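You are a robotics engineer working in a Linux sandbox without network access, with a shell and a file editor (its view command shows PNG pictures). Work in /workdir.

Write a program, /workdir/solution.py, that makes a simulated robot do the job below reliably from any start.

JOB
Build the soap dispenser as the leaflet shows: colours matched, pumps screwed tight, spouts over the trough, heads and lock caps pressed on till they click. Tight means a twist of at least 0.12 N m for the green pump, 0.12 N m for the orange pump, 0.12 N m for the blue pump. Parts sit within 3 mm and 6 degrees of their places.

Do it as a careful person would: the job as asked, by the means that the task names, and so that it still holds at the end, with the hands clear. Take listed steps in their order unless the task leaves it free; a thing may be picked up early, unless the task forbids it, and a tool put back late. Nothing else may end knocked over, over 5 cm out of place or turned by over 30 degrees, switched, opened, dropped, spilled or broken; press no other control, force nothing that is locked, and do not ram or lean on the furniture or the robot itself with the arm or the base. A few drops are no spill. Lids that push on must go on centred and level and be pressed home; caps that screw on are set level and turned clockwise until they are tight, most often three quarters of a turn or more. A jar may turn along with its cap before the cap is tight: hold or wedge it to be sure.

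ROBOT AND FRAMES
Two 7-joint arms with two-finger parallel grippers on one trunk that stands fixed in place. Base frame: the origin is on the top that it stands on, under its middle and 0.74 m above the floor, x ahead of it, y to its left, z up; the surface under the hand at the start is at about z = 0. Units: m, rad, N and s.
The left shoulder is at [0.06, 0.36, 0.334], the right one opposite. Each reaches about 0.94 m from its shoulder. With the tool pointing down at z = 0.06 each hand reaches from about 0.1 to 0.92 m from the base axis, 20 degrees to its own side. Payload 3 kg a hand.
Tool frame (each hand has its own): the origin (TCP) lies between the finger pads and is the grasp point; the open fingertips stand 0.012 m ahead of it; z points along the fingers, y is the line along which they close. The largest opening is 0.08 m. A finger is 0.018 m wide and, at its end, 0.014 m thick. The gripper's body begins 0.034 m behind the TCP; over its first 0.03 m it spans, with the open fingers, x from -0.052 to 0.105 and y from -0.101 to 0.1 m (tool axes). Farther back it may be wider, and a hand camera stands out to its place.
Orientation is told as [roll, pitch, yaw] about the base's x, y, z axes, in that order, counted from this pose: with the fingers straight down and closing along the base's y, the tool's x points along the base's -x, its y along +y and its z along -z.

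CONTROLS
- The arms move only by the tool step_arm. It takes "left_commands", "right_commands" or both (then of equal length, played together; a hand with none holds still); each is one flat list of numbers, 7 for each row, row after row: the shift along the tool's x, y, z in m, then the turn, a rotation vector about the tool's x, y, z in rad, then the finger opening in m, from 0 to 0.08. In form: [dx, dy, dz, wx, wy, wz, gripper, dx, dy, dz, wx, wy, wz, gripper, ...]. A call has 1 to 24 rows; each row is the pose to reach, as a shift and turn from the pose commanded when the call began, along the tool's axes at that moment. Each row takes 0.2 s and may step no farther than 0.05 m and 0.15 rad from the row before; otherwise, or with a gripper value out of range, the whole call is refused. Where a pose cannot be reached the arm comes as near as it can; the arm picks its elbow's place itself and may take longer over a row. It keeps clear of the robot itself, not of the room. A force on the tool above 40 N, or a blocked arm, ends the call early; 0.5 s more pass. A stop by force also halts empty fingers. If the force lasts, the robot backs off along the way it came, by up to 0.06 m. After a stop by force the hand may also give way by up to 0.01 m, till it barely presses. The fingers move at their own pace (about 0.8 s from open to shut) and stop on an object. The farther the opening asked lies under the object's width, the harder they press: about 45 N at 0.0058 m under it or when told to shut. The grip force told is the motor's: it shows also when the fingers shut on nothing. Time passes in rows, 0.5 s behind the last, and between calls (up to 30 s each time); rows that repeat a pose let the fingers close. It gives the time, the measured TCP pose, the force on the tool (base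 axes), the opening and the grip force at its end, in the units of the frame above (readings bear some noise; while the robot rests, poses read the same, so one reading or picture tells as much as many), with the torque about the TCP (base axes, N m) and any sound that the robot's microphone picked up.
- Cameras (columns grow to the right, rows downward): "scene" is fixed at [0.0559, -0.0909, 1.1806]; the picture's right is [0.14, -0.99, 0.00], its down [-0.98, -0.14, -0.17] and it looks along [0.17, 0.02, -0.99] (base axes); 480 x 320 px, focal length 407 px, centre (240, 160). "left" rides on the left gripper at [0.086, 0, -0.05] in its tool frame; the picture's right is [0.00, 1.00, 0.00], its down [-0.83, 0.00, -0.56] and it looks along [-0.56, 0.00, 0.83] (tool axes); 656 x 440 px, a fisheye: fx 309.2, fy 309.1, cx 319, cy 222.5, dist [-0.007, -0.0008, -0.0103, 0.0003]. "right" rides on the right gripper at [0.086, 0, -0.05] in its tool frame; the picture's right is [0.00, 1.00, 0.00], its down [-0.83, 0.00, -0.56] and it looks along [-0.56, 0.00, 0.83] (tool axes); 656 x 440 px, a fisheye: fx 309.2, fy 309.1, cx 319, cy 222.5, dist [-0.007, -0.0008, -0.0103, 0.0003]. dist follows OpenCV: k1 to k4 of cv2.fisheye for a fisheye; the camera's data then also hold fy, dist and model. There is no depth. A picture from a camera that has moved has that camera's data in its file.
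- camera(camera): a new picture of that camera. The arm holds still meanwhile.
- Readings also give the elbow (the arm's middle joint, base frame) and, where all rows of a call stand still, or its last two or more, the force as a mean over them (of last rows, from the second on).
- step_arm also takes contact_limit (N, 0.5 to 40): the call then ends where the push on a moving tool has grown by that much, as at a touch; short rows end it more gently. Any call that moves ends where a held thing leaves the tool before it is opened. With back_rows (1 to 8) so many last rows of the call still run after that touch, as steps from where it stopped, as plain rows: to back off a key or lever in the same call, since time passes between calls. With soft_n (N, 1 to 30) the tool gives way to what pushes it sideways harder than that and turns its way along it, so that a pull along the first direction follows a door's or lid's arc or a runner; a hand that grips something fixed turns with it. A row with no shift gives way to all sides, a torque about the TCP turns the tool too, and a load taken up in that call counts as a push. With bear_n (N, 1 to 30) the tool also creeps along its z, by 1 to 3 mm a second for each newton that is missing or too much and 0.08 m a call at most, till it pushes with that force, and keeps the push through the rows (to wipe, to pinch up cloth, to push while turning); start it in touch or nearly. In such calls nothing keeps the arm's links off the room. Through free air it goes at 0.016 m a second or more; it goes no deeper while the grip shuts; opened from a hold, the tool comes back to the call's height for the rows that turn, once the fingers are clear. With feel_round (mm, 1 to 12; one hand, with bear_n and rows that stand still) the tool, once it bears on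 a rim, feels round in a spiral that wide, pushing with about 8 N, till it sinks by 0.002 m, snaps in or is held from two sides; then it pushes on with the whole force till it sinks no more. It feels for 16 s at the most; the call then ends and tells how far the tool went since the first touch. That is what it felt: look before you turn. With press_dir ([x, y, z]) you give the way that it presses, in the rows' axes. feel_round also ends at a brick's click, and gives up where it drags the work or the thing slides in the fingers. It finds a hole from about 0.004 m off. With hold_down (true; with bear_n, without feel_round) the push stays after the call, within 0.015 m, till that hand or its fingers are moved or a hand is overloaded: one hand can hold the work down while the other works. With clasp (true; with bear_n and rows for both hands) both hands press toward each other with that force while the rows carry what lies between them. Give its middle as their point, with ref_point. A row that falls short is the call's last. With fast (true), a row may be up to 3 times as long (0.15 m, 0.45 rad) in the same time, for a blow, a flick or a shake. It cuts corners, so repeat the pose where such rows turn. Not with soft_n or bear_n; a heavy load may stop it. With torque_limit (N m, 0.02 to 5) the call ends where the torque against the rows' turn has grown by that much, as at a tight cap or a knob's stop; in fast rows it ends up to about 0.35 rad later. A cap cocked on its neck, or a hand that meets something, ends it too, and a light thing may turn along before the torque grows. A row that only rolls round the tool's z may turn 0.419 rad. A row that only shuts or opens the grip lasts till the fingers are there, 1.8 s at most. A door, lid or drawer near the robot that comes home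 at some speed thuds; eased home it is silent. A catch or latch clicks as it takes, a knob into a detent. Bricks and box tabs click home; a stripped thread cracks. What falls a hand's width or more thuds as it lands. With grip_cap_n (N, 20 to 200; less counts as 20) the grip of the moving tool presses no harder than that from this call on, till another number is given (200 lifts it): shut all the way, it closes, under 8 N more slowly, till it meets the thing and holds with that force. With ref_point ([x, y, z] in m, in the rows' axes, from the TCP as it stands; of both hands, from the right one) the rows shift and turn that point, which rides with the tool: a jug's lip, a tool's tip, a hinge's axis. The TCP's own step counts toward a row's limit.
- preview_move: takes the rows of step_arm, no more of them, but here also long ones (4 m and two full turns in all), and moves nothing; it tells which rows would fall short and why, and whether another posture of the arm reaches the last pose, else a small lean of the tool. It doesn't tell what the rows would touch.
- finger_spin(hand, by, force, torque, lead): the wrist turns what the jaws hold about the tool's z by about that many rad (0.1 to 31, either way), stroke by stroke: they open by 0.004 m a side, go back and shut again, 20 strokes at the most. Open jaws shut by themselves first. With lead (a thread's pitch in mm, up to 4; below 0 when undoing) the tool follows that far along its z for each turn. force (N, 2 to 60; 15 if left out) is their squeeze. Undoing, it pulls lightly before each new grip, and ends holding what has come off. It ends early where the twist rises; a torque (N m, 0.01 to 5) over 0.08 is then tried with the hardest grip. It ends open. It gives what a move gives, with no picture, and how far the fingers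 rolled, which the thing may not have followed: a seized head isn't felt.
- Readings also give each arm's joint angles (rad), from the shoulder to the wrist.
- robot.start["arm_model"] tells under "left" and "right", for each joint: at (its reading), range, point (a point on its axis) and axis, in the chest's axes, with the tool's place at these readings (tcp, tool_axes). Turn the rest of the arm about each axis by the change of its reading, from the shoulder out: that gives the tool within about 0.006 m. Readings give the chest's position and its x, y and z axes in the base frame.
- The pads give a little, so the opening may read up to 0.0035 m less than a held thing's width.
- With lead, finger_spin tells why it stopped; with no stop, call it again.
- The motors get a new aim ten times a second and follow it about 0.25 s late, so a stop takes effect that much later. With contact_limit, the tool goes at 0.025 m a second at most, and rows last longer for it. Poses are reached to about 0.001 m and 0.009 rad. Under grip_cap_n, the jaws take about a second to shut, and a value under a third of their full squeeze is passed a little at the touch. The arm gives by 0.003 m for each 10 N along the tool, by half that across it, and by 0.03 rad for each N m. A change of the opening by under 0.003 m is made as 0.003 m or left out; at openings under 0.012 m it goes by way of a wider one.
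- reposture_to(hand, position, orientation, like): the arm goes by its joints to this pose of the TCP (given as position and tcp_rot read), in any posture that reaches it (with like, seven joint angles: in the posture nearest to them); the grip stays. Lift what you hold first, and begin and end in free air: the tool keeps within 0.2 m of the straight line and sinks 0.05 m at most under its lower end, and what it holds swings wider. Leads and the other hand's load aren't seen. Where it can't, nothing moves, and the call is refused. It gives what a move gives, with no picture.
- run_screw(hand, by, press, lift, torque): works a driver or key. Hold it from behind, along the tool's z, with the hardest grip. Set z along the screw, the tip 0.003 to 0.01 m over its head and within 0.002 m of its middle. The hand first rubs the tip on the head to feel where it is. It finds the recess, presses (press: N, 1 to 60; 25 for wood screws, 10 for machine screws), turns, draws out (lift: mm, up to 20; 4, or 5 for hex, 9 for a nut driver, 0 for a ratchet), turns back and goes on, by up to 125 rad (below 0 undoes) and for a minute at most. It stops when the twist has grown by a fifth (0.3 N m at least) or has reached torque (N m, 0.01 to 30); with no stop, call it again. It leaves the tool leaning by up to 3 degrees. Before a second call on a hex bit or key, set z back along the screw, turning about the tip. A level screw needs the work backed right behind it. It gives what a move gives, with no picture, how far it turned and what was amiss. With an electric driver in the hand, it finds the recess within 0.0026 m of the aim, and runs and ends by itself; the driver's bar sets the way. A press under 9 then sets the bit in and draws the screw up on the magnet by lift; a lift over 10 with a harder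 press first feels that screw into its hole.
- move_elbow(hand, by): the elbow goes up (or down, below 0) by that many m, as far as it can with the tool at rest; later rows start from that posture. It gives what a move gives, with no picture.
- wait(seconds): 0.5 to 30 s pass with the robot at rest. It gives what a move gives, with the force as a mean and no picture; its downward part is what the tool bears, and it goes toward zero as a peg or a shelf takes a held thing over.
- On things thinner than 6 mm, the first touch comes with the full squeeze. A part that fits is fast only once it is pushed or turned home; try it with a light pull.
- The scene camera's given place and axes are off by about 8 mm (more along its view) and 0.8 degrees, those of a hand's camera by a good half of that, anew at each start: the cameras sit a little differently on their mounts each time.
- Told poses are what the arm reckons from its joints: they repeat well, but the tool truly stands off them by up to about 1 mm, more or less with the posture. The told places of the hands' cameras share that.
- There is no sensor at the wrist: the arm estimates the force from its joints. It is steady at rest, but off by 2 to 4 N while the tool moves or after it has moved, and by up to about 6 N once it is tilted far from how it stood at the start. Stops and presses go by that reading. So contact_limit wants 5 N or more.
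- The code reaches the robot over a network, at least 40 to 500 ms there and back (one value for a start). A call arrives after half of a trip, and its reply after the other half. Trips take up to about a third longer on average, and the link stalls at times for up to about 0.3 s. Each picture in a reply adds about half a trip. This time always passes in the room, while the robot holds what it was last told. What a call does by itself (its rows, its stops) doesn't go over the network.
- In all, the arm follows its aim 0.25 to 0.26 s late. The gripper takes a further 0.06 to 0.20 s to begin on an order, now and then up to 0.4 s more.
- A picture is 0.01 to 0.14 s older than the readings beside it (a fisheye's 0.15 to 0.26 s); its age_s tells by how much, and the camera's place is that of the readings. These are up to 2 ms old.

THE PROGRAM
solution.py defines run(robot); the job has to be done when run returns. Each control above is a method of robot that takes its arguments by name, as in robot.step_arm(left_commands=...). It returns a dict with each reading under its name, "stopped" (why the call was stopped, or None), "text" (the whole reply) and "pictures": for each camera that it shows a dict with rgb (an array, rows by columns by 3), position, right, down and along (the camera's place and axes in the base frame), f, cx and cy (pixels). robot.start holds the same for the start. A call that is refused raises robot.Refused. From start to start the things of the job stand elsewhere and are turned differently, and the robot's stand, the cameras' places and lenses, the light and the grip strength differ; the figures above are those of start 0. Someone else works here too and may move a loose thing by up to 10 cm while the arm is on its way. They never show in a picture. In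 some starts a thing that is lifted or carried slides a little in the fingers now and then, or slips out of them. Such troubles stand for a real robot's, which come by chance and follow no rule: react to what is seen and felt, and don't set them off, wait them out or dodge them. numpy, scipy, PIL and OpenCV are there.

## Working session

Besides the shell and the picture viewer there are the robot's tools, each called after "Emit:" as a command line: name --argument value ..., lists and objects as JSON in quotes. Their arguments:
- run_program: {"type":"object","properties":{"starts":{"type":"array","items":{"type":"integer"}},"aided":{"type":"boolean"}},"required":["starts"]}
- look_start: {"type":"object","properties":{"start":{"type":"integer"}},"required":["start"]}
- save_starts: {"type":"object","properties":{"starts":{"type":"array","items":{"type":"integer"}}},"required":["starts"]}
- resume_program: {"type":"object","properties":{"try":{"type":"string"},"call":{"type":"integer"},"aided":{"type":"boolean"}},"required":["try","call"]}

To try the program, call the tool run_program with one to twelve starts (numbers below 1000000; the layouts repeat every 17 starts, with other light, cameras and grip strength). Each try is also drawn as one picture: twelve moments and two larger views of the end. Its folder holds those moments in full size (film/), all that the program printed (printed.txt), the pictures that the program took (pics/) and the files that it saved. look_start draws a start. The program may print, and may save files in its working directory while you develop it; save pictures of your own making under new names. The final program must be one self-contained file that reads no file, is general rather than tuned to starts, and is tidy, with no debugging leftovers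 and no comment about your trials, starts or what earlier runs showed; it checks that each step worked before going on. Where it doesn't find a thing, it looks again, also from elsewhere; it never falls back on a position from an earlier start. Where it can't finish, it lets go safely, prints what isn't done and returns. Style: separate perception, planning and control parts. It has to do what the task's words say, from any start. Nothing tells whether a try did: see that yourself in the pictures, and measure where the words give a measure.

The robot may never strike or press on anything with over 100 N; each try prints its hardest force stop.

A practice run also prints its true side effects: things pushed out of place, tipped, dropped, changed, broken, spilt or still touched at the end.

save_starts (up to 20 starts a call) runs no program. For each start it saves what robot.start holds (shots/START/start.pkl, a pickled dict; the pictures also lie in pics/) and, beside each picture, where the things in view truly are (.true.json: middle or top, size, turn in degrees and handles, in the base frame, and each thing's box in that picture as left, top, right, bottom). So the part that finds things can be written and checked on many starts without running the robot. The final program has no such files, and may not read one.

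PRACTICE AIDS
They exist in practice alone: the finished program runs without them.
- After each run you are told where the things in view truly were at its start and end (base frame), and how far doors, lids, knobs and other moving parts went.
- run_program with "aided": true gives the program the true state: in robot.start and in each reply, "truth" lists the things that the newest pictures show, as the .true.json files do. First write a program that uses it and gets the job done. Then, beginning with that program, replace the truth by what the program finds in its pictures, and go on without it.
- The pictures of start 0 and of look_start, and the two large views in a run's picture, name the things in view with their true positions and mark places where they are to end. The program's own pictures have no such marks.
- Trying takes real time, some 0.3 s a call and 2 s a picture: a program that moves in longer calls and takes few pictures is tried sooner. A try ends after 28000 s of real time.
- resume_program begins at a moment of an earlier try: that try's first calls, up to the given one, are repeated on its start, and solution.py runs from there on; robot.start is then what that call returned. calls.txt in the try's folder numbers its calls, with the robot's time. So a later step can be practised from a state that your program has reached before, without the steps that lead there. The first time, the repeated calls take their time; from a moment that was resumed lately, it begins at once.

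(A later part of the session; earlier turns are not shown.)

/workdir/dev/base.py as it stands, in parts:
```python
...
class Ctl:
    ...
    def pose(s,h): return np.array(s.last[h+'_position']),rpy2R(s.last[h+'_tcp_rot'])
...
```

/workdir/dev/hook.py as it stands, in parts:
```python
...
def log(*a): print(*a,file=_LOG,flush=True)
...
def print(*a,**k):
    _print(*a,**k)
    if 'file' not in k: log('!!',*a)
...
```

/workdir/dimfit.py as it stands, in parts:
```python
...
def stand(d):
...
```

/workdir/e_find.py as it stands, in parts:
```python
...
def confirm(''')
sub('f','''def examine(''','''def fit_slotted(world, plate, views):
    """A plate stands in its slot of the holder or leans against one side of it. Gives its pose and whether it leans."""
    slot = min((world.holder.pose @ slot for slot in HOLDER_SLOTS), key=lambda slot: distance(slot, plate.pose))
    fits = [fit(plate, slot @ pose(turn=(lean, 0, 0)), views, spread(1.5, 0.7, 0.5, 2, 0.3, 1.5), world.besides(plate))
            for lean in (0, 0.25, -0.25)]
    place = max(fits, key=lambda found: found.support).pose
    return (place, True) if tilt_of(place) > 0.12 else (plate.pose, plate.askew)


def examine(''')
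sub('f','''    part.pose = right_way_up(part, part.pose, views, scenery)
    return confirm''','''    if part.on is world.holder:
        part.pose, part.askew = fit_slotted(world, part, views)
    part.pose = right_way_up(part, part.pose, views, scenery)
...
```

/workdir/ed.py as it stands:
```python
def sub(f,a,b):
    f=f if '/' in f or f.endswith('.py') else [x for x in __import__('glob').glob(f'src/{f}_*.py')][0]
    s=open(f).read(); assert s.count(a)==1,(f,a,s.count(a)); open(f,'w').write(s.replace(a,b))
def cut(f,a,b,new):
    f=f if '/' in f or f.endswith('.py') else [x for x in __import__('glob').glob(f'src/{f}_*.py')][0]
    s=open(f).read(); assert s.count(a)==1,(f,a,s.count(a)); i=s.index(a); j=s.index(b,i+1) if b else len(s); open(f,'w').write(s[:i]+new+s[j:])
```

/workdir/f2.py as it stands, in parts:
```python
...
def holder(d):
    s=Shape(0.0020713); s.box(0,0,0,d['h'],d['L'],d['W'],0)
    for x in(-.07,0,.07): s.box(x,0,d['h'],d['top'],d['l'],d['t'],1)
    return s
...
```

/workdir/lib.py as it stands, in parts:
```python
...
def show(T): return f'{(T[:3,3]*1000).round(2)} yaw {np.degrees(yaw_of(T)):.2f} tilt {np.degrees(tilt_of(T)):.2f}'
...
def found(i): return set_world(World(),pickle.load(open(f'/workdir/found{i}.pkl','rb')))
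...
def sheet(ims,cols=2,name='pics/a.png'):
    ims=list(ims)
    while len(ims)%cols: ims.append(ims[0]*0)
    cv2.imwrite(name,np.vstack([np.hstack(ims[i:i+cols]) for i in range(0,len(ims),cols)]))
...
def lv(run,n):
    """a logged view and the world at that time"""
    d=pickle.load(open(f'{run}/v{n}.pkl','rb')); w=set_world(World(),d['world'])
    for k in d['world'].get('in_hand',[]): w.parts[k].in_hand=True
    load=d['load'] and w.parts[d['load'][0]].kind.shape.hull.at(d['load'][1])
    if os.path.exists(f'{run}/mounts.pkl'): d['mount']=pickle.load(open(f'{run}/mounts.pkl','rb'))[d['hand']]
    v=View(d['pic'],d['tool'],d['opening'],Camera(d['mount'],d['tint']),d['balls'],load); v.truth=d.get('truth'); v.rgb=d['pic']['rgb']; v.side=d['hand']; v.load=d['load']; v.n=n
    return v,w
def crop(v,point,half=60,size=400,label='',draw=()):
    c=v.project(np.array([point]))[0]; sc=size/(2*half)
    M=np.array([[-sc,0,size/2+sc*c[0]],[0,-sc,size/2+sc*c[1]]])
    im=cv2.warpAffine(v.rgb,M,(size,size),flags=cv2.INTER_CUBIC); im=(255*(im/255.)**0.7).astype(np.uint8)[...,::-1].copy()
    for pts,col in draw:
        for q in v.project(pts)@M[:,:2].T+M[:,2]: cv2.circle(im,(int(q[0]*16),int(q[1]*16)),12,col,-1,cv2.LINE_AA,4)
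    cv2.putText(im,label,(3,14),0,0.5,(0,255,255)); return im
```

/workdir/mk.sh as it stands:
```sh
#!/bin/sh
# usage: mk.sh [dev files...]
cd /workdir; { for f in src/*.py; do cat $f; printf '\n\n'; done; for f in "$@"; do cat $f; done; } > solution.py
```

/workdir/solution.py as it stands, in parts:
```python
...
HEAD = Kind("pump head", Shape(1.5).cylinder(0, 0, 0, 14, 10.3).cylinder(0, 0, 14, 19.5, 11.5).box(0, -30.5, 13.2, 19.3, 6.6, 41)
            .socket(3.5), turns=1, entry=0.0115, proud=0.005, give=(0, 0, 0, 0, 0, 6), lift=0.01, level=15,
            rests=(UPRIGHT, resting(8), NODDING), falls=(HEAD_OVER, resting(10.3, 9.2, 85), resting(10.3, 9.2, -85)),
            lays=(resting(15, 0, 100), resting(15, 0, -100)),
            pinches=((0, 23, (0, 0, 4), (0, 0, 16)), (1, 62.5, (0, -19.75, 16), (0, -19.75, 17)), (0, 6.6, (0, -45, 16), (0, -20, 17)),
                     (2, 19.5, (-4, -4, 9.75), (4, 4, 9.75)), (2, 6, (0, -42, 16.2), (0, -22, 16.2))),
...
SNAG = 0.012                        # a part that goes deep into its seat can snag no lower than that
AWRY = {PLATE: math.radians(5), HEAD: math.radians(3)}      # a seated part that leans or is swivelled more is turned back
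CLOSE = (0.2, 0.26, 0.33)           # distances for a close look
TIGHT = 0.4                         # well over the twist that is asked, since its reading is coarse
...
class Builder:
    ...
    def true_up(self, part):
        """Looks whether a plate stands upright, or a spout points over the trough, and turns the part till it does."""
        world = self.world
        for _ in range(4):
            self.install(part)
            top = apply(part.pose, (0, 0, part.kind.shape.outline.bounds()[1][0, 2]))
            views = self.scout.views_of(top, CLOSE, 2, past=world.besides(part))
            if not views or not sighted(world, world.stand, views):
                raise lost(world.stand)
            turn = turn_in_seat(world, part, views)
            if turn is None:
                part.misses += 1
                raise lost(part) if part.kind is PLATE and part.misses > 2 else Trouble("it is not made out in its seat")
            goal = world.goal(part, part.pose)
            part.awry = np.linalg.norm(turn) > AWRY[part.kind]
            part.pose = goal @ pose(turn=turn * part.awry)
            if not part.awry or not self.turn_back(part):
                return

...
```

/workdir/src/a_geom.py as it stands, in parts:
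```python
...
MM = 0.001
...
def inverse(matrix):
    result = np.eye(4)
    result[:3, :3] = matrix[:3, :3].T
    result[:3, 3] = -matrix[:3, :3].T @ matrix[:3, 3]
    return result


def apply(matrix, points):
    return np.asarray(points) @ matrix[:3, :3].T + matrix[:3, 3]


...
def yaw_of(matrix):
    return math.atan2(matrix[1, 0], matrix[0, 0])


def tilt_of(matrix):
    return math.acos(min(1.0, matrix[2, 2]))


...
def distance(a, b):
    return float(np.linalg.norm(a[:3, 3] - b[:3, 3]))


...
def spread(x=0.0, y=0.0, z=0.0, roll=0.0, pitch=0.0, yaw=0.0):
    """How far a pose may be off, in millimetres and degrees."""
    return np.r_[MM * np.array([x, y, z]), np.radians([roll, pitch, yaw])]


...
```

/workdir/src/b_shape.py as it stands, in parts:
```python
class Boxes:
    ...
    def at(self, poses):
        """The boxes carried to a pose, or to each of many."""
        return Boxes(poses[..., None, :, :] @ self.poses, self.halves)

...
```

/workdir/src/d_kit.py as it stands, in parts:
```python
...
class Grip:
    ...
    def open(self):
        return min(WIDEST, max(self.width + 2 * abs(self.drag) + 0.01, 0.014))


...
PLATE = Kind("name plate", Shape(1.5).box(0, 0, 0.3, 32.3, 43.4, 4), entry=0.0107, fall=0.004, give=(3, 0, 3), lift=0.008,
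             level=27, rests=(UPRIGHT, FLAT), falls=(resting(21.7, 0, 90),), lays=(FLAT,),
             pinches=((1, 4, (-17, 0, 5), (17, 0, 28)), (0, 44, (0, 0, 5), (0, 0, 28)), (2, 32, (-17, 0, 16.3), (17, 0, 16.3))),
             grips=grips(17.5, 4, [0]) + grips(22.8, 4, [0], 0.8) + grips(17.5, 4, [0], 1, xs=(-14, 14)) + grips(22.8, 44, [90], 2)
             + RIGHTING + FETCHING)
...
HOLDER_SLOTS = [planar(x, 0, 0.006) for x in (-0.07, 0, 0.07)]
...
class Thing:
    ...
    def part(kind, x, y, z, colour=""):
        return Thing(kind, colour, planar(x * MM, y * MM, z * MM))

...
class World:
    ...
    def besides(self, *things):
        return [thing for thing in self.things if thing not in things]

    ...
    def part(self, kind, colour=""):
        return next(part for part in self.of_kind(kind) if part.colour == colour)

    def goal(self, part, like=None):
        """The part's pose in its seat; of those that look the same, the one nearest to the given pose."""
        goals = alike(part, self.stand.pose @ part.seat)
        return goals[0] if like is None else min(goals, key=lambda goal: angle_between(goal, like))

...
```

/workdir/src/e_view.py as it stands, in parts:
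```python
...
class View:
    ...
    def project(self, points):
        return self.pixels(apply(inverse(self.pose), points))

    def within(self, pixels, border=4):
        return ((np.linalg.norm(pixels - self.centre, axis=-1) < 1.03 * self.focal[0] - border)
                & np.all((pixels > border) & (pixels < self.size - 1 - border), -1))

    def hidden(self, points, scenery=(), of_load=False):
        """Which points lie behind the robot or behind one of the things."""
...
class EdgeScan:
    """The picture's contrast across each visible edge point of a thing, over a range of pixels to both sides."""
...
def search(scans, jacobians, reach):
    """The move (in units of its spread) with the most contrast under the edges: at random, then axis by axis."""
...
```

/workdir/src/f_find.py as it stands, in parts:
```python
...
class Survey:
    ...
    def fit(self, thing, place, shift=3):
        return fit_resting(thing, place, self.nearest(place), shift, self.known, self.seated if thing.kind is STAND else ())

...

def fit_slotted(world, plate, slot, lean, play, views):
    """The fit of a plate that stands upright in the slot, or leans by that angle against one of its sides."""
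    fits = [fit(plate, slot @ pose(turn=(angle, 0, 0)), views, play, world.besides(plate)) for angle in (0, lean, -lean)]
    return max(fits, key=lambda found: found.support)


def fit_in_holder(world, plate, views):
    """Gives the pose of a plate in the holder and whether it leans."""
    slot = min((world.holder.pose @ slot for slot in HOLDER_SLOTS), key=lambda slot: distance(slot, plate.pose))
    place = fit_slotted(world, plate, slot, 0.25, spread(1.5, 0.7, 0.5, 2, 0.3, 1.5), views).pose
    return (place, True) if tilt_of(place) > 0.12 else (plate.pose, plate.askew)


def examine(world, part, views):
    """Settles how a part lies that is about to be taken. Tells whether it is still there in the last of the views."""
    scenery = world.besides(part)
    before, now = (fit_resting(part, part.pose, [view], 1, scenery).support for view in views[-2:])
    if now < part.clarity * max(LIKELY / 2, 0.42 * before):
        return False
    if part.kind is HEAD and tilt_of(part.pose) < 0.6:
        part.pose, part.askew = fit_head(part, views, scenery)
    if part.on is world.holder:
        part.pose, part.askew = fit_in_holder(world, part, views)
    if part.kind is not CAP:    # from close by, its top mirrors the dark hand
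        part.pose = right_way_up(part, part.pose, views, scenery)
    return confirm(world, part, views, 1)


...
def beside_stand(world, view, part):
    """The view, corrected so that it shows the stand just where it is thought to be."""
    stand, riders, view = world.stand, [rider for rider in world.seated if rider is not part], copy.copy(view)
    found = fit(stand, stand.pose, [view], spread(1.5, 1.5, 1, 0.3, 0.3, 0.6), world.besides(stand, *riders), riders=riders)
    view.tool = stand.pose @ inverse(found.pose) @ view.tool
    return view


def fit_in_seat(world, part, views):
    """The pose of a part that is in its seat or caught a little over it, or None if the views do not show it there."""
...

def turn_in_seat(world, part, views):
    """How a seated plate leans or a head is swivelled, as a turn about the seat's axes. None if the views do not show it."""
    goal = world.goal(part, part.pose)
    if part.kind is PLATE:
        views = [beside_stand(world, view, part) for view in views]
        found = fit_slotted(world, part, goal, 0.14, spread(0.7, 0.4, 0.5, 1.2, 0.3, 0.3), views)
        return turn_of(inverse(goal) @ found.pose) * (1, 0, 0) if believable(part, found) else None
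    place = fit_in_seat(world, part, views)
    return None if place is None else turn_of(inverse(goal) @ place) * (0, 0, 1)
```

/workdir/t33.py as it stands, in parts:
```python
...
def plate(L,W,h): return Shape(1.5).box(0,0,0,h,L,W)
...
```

```bash
cd /workdir && sed -n 126,130p lib.py | cut -c1-200; cat > t142.py <<'EOF'
from lib import *
ims=[]
for s,ns in ((102,(106,107)),(104,(119,120)),(109,(112,113))):
    V=[lv(f'runs/048_start{s}',n) for n in ns]; w=V[-1][1]; p=w.parts[0]; goal=w.goal(p,p.pose)
    views=[beside_stand(w,v,p) for v,_ in V]
    F=[fit(p,goal@pose(turn=(l,0,0)),views,spread(0.7,0.4,0.5,1.2,0.3,0.3),w.besides(p)) for l in (0,0.14,-0.14)]
    t=[t for t in V[-1][0].truth if t['name']=='green name plate'][0]
    print(s,'true local',apply(inverse(goal),t['centre'])*1000,[f'{show(inverse(goal)@f.pose)} {f.support:.2f}/{f.count}' for f in F])
    for v in views:
        print('   eye',(apply(inverse(w.stand.pose),v.pose[:3,3])*1000).round())
        ims.append(crop(v,apply(goal,(0,0,0.025)),55,440,f'{s}',draw=[(EdgeScan(p,goal,v,w.besides(p),2).points,(0,0,255))]))
sheet(ims,3)
EOF
python t142.py
```

```text
    for pts,col in draw:
        for q in v.project(pts)@M[:,:2].T+M[:,2]: cv2.circle(im,(int(q[0]*16),int(q[1]*16)),12,col,-1,cv2.LINE_AA,4)
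    cv2.putText(im,label,(3,14),0,0.5,(0,255,255)); return im
102 true local [ 0.4747  0.6884 15.8   ] ['[ 0.17 -0.03 -0.  ] yaw 0.01 tilt 1.39 0.67/168', '[ 0.12  0.17 -0.05] yaw -0.02 tilt 7.07 0.22/160', '[ 0.39 -0.43 -0.1 ] yaw -0.12 tilt 6.53 0.47/153']
   eye [-212.   -8.  258.]
   eye [-66. -10. 303.]
104 true local [ 0.5659  0.6988 15.8   ] ['[-0.03 -0.18 -0.02] yaw -0.04 tilt 0.90 0.87/128', '[-0.16  0.36 -0.04] yaw -0.01 tilt 6.22 0.22/128', '[-0.25 -0.25 -0.01] yaw -0.01 tilt 6.71 0.69/128']
   eye [-62.  -8. 303.]
   eye [-65. -10. 303.]
109 true local [ 0.0387  0.7161 15.8   ] ['[ 0.33 -0.02 -0.24] yaw -0.08 tilt 0.56 0.66/140', '[ 0.09  0.11 -0.04] yaw 0.01 tilt 7.99 0.19/137', '[ 0.34 -0.36 -0.37] yaw 0.00 tilt 6.84 0.65/153']
   eye [-206.   38.  261.]
   eye [-63. -10. 304.]
```

View /workdir/pics/a.png

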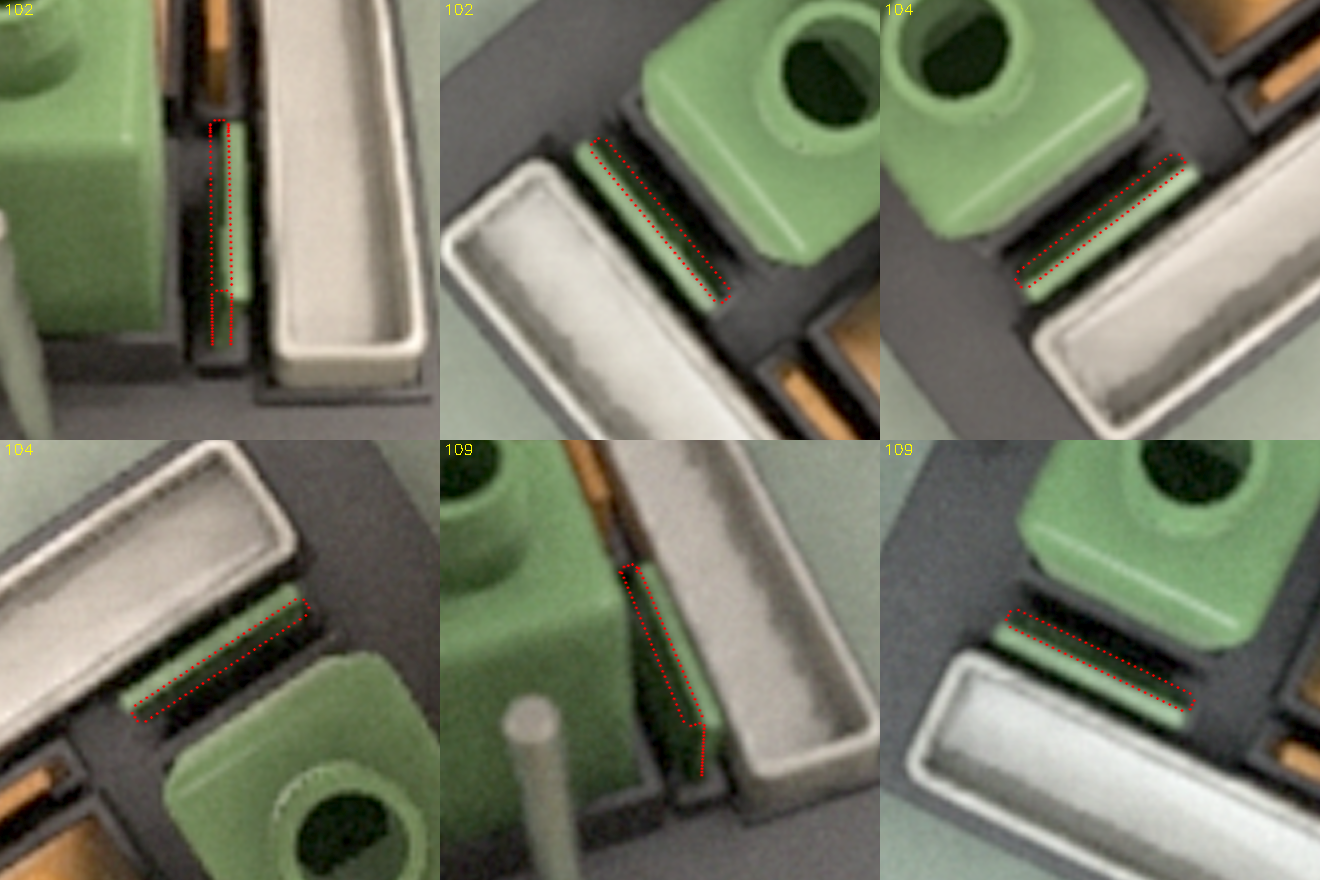

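```bash
cd /workdir && cat > t143.py <<'EOF'
from lib import *
import re
def stripe(world,plate,views):
    goal=world.goal(plate,plate.pose); leans=np.radians(np.arange(-11,11.5,1))
    top=np.stack(np.meshgrid(np.linspace(-18,18,13),(-1,0,1),32.3),-1).reshape(-1,3)*MM
    pts=np.array([apply(goal@pose(turn=(l,0,0)),top) for l in leans]); tot=0; n=0
    for v in views:
        v=beside_stand(world,v,plate); px=v.project(pts.reshape(-1,3))
        shown=(~v.hidden(pts.reshape(-1,3),world.besides(plate))&v.within(px)).reshape(len(leans),-1).all(0)
        c=np.ptp(v.image.at(px),axis=1).reshape(len(leans),-1)
        tot=tot+(c*shown).sum(1); n+=shown.sum()
    if n==0: return None
    prof=tot/n; return np.degrees(leans[prof.argmax()]),n,(prof/prof.max()*9).round().astype(int)
if __name__=='__main__':
  for r in sorted(glob.glob('runs/048_*')):
    for line in open(r+'/log.txt'):
        m=re.search(r'awry v(\d+) (\w+) name plate (\[.*?\]).*(tilt\d+)',line)
        if not m: continue
        n=int(m[1]); V=[lv(r,k) for k in (n-1,n)]; w=V[-1][1]; p=w.part(PLATE,m[2])
        s=stripe(w,p,[v for v,_ in V]); print(r[-3:],n,m[2],m[3],m[4],s and (round(s[0]),s[1],''.join(map(str,s[2]))),flush=True)
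  for r in sorted(sum((glob.glob('runs/'+a) for a in ['047_*','040_start83','042_*']),[])):
    ns=sorted(int(re.search(r'v(\d+).pkl',f)[1]) for f in glob.glob(r+'/v*.pkl'))[-7:]
    V=[lv(r,n) for n in ns]; V=[x for x in V if not x[0].load]
    if not V or V[-1][1].stand.pose is None: continue
    w=V[-1][1]; V=[x[0] for x in V if distance(x[1].stand.pose,w.stand.pose)<0.004]
    for p in w.parts[:3]:
        if not p.seated: continue
        tr=[t['tilt'] for x in V for t in x.truth or [] if t['name']==f'{p.colour} name plate']
        top=apply(p.pose,np.linspace((-.02,0,.0325),(.02,0,.0325),5))
        good=[x for x in V if x.within(x.project(top)).all() and x.hidden(top,w.besides(p)).mean()<0.5][-3:]
        s=good and stripe(w,p,good)
        if s: print(r[5:],p.colour,tr[-1:],round(s[0]),s[1],''.join(map(str,s[2])),flush=True)
EOF
timeout 550 python t143.py
```

```text
102 72 green [ 7.5 -0.  -0. ] tilt8 (7, np.int64(78), '33333344455667889999987')
102 75 green [ 0.3 -0.   0. ] tilt0 (1, np.int64(78), '33334456789999887654433')
102 77 orange [ 0.4  0.  -0. ] tilt0 (0, np.int64(78), '44556678899999887665443')
102 79 blue [-6.6 -0.  -0. ] tilt8 (-4, np.int64(78), '66678899987765544333333')
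102 82 blue [ 1.3 -0.  -0. ] tilt0 (1, np.int64(78), '55555556678999987665444')
102 107 green [1.4 0.  0. ] tilt8 (-4, np.int64(78), '67889999998876554332222')
102 109 orange [0.1 0.  0. ] tilt0 (0, np.int64(78), '11123456789999876542211')
102 111 blue [ 0.5 -0.   0. ] tilt0 (1, np.int64(78), '22111234678999876532211')
104 88 green [-0.2  0.  -0. ] tilt0 (0, np.int64(78), '33344567889999988765544')
104 90 orange [ 0.2 -0.  -0. ] tilt0 (1, np.int64(78), '22223456789999988765433')
104 92 blue [-7.2 -0.  -0. ] tilt8 (-6, np.int64(78), '57889998776543221111111')
104 95 blue [ 0.7  0.  -0. ] tilt1 (1, np.int64(78), '11112235678998764321111')
104 120 green [ 0.9 -0.  -0. ] tilt8 (-4, np.int64(78), '78899999998876654432222')
104 122 orange [-0.1 -0.  -0. ] tilt0 (0, np.int64(78), '11122456789999876532111')
104 124 blue [ 0.4  0.  -0. ] tilt0 (0, np.int64(78), '11122456789998764321111')
109 73 green [6.9 0.  0. ] tilt8 (6, np.int64(78), '22223334455667889999887')
109 76 green [-0.4  0.   0. ] tilt0 (0, np.int64(78), '22334567899998876544333')
109 78 orange [ 0.3 -0.   0. ] tilt0 (0, np.int64(78), '44455677899999877654433')
109 80 blue [-6.5 -0.  -0. ] tilt8 (-4, np.int64(78), '45678999998765543333333')
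109 83 blue [ 0.6 -0.  -0. ] tilt0 (1, np.int64(78), '44344567889999887654322')
109 113 green [ 0.6  0.  -0. ] tilt8 (-4, np.int64(63), '78899999999887665544433')
109 115 orange [-0.6  0.  -0. ] tilt0 (0, np.int64(66), '22234567889999877654333')
109 117 blue [ 0.2 -0.  -0. ] tilt0 (1, np.int64(67), '11123456789999887654322')
040_start83 green [8] -6 39 67889999887655443333222
040_start83 orange [8] -5 39 67889999887766554321111
040_start83 blue [0] 1 46 44445556788999988765554
042_start86 green [0] 3 78 22222345678899998887766
042_start86 orange [0] 1 78 11123456788999988776666
042_start86 blue [0] 1 78 00112345788999988766655
042_start87 green [0] 0 78 23345667899998875432111
042_start87 orange [0] -1 63 34556778999988754321111
042_start87 blue [0] 1 78 11112346789999887655443
042_start88 green [0] -1 66 22345678899988654322222
042_start88 orange [0] -2 66 23456788999887643221112
042_start88 blue [0] 2 66 11111223567899987654321
042_start89 green [0] 2 113 22223456778999998877766
042_start89 orange [0] 1 117 22334567889999988877665
042_start89 blue [0] 1 117 22334567889999988776655
042_start90 green [0] 0 69 43344566789999877654333
042_start90 orange [0] -1 66 23445678999988765433333
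042_start90 blue [0] 0 66 12234567889998875432222
042_start91 green [8] 4 60 44555566778899999988877
042_start91 orange [0] -2 117 45667889999987765433233
042_start91 blue [0] -1 105 44556778899998765432222
042_start92 green [0] -1 24 23345678899998776543332
042_start92 orange [0] -1 39 11234678899998776544322
042_start92 blue [0] 1 27 12345567889999876544322
042_start95 green [0] 0 39 22334577899998876554332
042_start95 orange [0] 1 24 22223456789999887665432
042_start95 blue [0] -1 39 11234567899988765543321
042_start96 green [0] -1 63 45566778999998776554445
042_start96 orange [0] -1 69 23345678999987654322222
042_start96 blue [0] -1 66 22334667899988654321112
047_start97 green [] 3 78 55555667788899999988777
047_start97 orange [] 3 78 44455667788999999888776
047_start97 blue [] -2 78 55667889999998877665555
047_start98 green [0] 1 104 22334567889999887765554
047_start98 orange [8] 5 104 55665555566788999998876
047_start98 blue [0] 1 96 11223457789999887766665
```

```bash
cd /workdir && cat > e.py <<'EOF'
from ed import *
cut('f','def fit_slotted(','def examine(','''def fit_slotted(world, plate, views):
    """A plate stands in its slot of the holder or leans against one side of it. Gives its pose and whether it leans."""
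    slot = min((world.holder.pose @ slot for slot in HOLDER_SLOTS), key=lambda slot: distance(slot, plate.pose))
    fits = [fit(plate, slot @ pose(turn=(lean, 0, 0)), views, spread(1.5, 0.7, 0.5, 2, 0.3, 1.5), world.besides(plate))
            for lean in (0, 0.25, -0.25)]
    place = max(fits, key=lambda found: found.support).pose
    return (place, True) if tilt_of(place) > 0.12 else (plate.pose, plate.askew)


''')
sub('f','part.pose, part.askew = fit_in_holder(world, part, views)','part.pose, part.askew = fit_slotted(world, part, views)')
cut('f','def turn_in_seat(',None,'''def lean_in_slot(world, plate, views):
    """How far a seated plate leans, told by where the views show its top edge: a stripe of bright colour."""
    leans, colour = np.radians(np.arange(-12, 13)), 1e-9
    top = MM * np.stack(np.meshgrid(np.arange(-18, 19, 3), (-1, 0, 1), 32.3), -1).reshape(-1, 3)
    points = np.vstack([apply(world.goal(plate, plate.pose) @ pose(turn=(lean, 0, 0)), top) for lean in leans])
    for view in (beside_stand(world, view, plate) for view in views):
        pixels = view.project(points)
        shown = (view.within(pixels) & ~view.hidden(points, world.besides(plate))).reshape(len(leans), -1).all(0)
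        colour += np.ptp(view.image.at(pixels), axis=1).reshape(len(leans), -1) @ shown
    return np.average(leans, weights=np.maximum(colour - 0.85 * colour.max(), 0))


def turn_in_seat(world, part, views):
    """How a seated plate leans or a head is swivelled, as a turn about the seat's axes. None if the views do not show it."""
    place = fit_in_seat(world, part, views)
    if place is not None and part.kind is PLATE:
        return np.array([lean_in_slot(world, part, views), 0, 0])
    return None if place is None else np.array([0, 0, yaw_of(inverse(world.goal(part)) @ place)])
''')
EOF
python e.py; python - <<'EOF'
s=open('/workdir/t143.py').read()
a=s.index('def stripe'); b=s.index("if __name__")
s=s[:a]+"def stripe(w,p,V):\n    r=turn_in_seat(w,p,V); return (np.degrees(lean_in_slot(w,p,V)),'' if r is not None else 'NONE',[])\n"+s[b:]
s=s.replace('round(s[0])','round(s[0],1)').replace("s and (round(s[0],1),s[1],''.join(map(str,s[2])))","round(s[0],1),s[1]")
open('/workdir/t143.py','w').write(s)
EOF
timeout 550 python t143.py | paste - - 
```

```text
102 72 green [ 7.5 -0.  -0. ] tilt8 6.8 	102 75 green [ 0.3 -0.   0. ] tilt0 1.0 
102 77 orange [ 0.4  0.  -0. ] tilt0 0.2 	102 79 blue [-6.6 -0.  -0. ] tilt8 -4.1 
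102 82 blue [ 1.3 -0.  -0. ] tilt0 1.5 	102 107 green [1.4 0.  0. ] tilt8 -4.7 
102 109 orange [0.1 0.  0. ] tilt0 0.4 	102 111 blue [ 0.5 -0.   0. ] tilt0 1.0 
104 88 green [-0.2  0.  -0. ] tilt0 0.9 	104 90 orange [ 0.2 -0.  -0. ] tilt0 1.0 
104 92 blue [-7.2 -0.  -0. ] tilt8 -6.1 	104 95 blue [ 0.7  0.  -0. ] tilt1 0.5 
104 120 green [ 0.9 -0.  -0. ] tilt8 -4.9 	104 122 orange [-0.1 -0.  -0. ] tilt0 0.3 
104 124 blue [ 0.4  0.  -0. ] tilt0 0.1 	109 73 green [6.9 0.  0. ] tilt8 6.3 
109 76 green [-0.4  0.   0. ] tilt0 -0.1 	109 78 orange [ 0.3 -0.   0. ] tilt0 -0.1 
109 80 blue [-6.5 -0.  -0. ] tilt8 -4.1 	109 83 blue [ 0.6 -0.  -0. ] tilt0 0.7 
109 113 green [ 0.6  0.  -0. ] tilt8 -4.4 	109 115 orange [-0.6  0.  -0. ] tilt0 0.1 
109 117 blue [ 0.2 -0.  -0. ] tilt0 0.8 	040_start83 green [8] -5.8  
040_start83 orange [8] -5.4  	040_start83 blue [0] 1.4  
042_start85 green [0] -0.0  	042_start85 orange [0] -0.0  
042_start85 blue [0] -0.0  	042_start86 green [0] 2.8  
042_start86 orange [0] 1.5  	042_start86 blue [0] 1.2  
042_start87 green [0] -0.3  	042_start87 orange [0] -1.2  
042_start87 blue [0] 0.6  	042_start88 green [0] -1.1  
042_start88 orange [0] -2.1  	042_start88 blue [0] 1.9  
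042_start89 green [0] 2.2  	042_start89 orange [0] 1.3  
042_start89 blue [0] 0.9  	042_start90 green [0] 0.5  
042_start90 orange [0] -1.1  	042_start90 blue [0] -0.0  
042_start91 green [8] 3.8  	042_start91 orange [0] -2.0  
042_start91 blue [0] -0.8  	042_start92 green [0] -0.8  
042_start92 orange [0] -0.8  	042_start92 blue [0] 0.5  
042_start95 green [0] -0.4  	042_start95 orange [0] 0.7  
042_start95 blue [0] -0.8  	042_start96 green [0] -0.9  
042_start96 orange [0] -1.3  	042_start96 blue [0] -0.9  
047_start97 green [] 3.1  	047_start97 orange [] 2.9  
047_start97 blue [] -1.6  	047_start98 green [0] 0.7  
047_start98 orange [8] 5.2  	047_start98 blue [0] 0.8  
```

```bash
cd /workdir && cat > e.py <<'EOF'
from ed import *
sub('j','''AWRY = {PLATE: math.radians(5), HEAD: math.radians(3)}      # a seated part that leans or is swivelled more is turned back
''','''AWRY = math.radians(3)              # a seated part that leans or is swivelled more is turned back
''')
sub('j','AWRY[part.kind]','AWRY')
EOF
python e.py; ./mk.sh dev/hook.py; python -c "import ast;ast.parse(open('solution.py').read())"; df -h . | tail -1
```

```text
/dev/vda        252G   19G   63G  23% /
```

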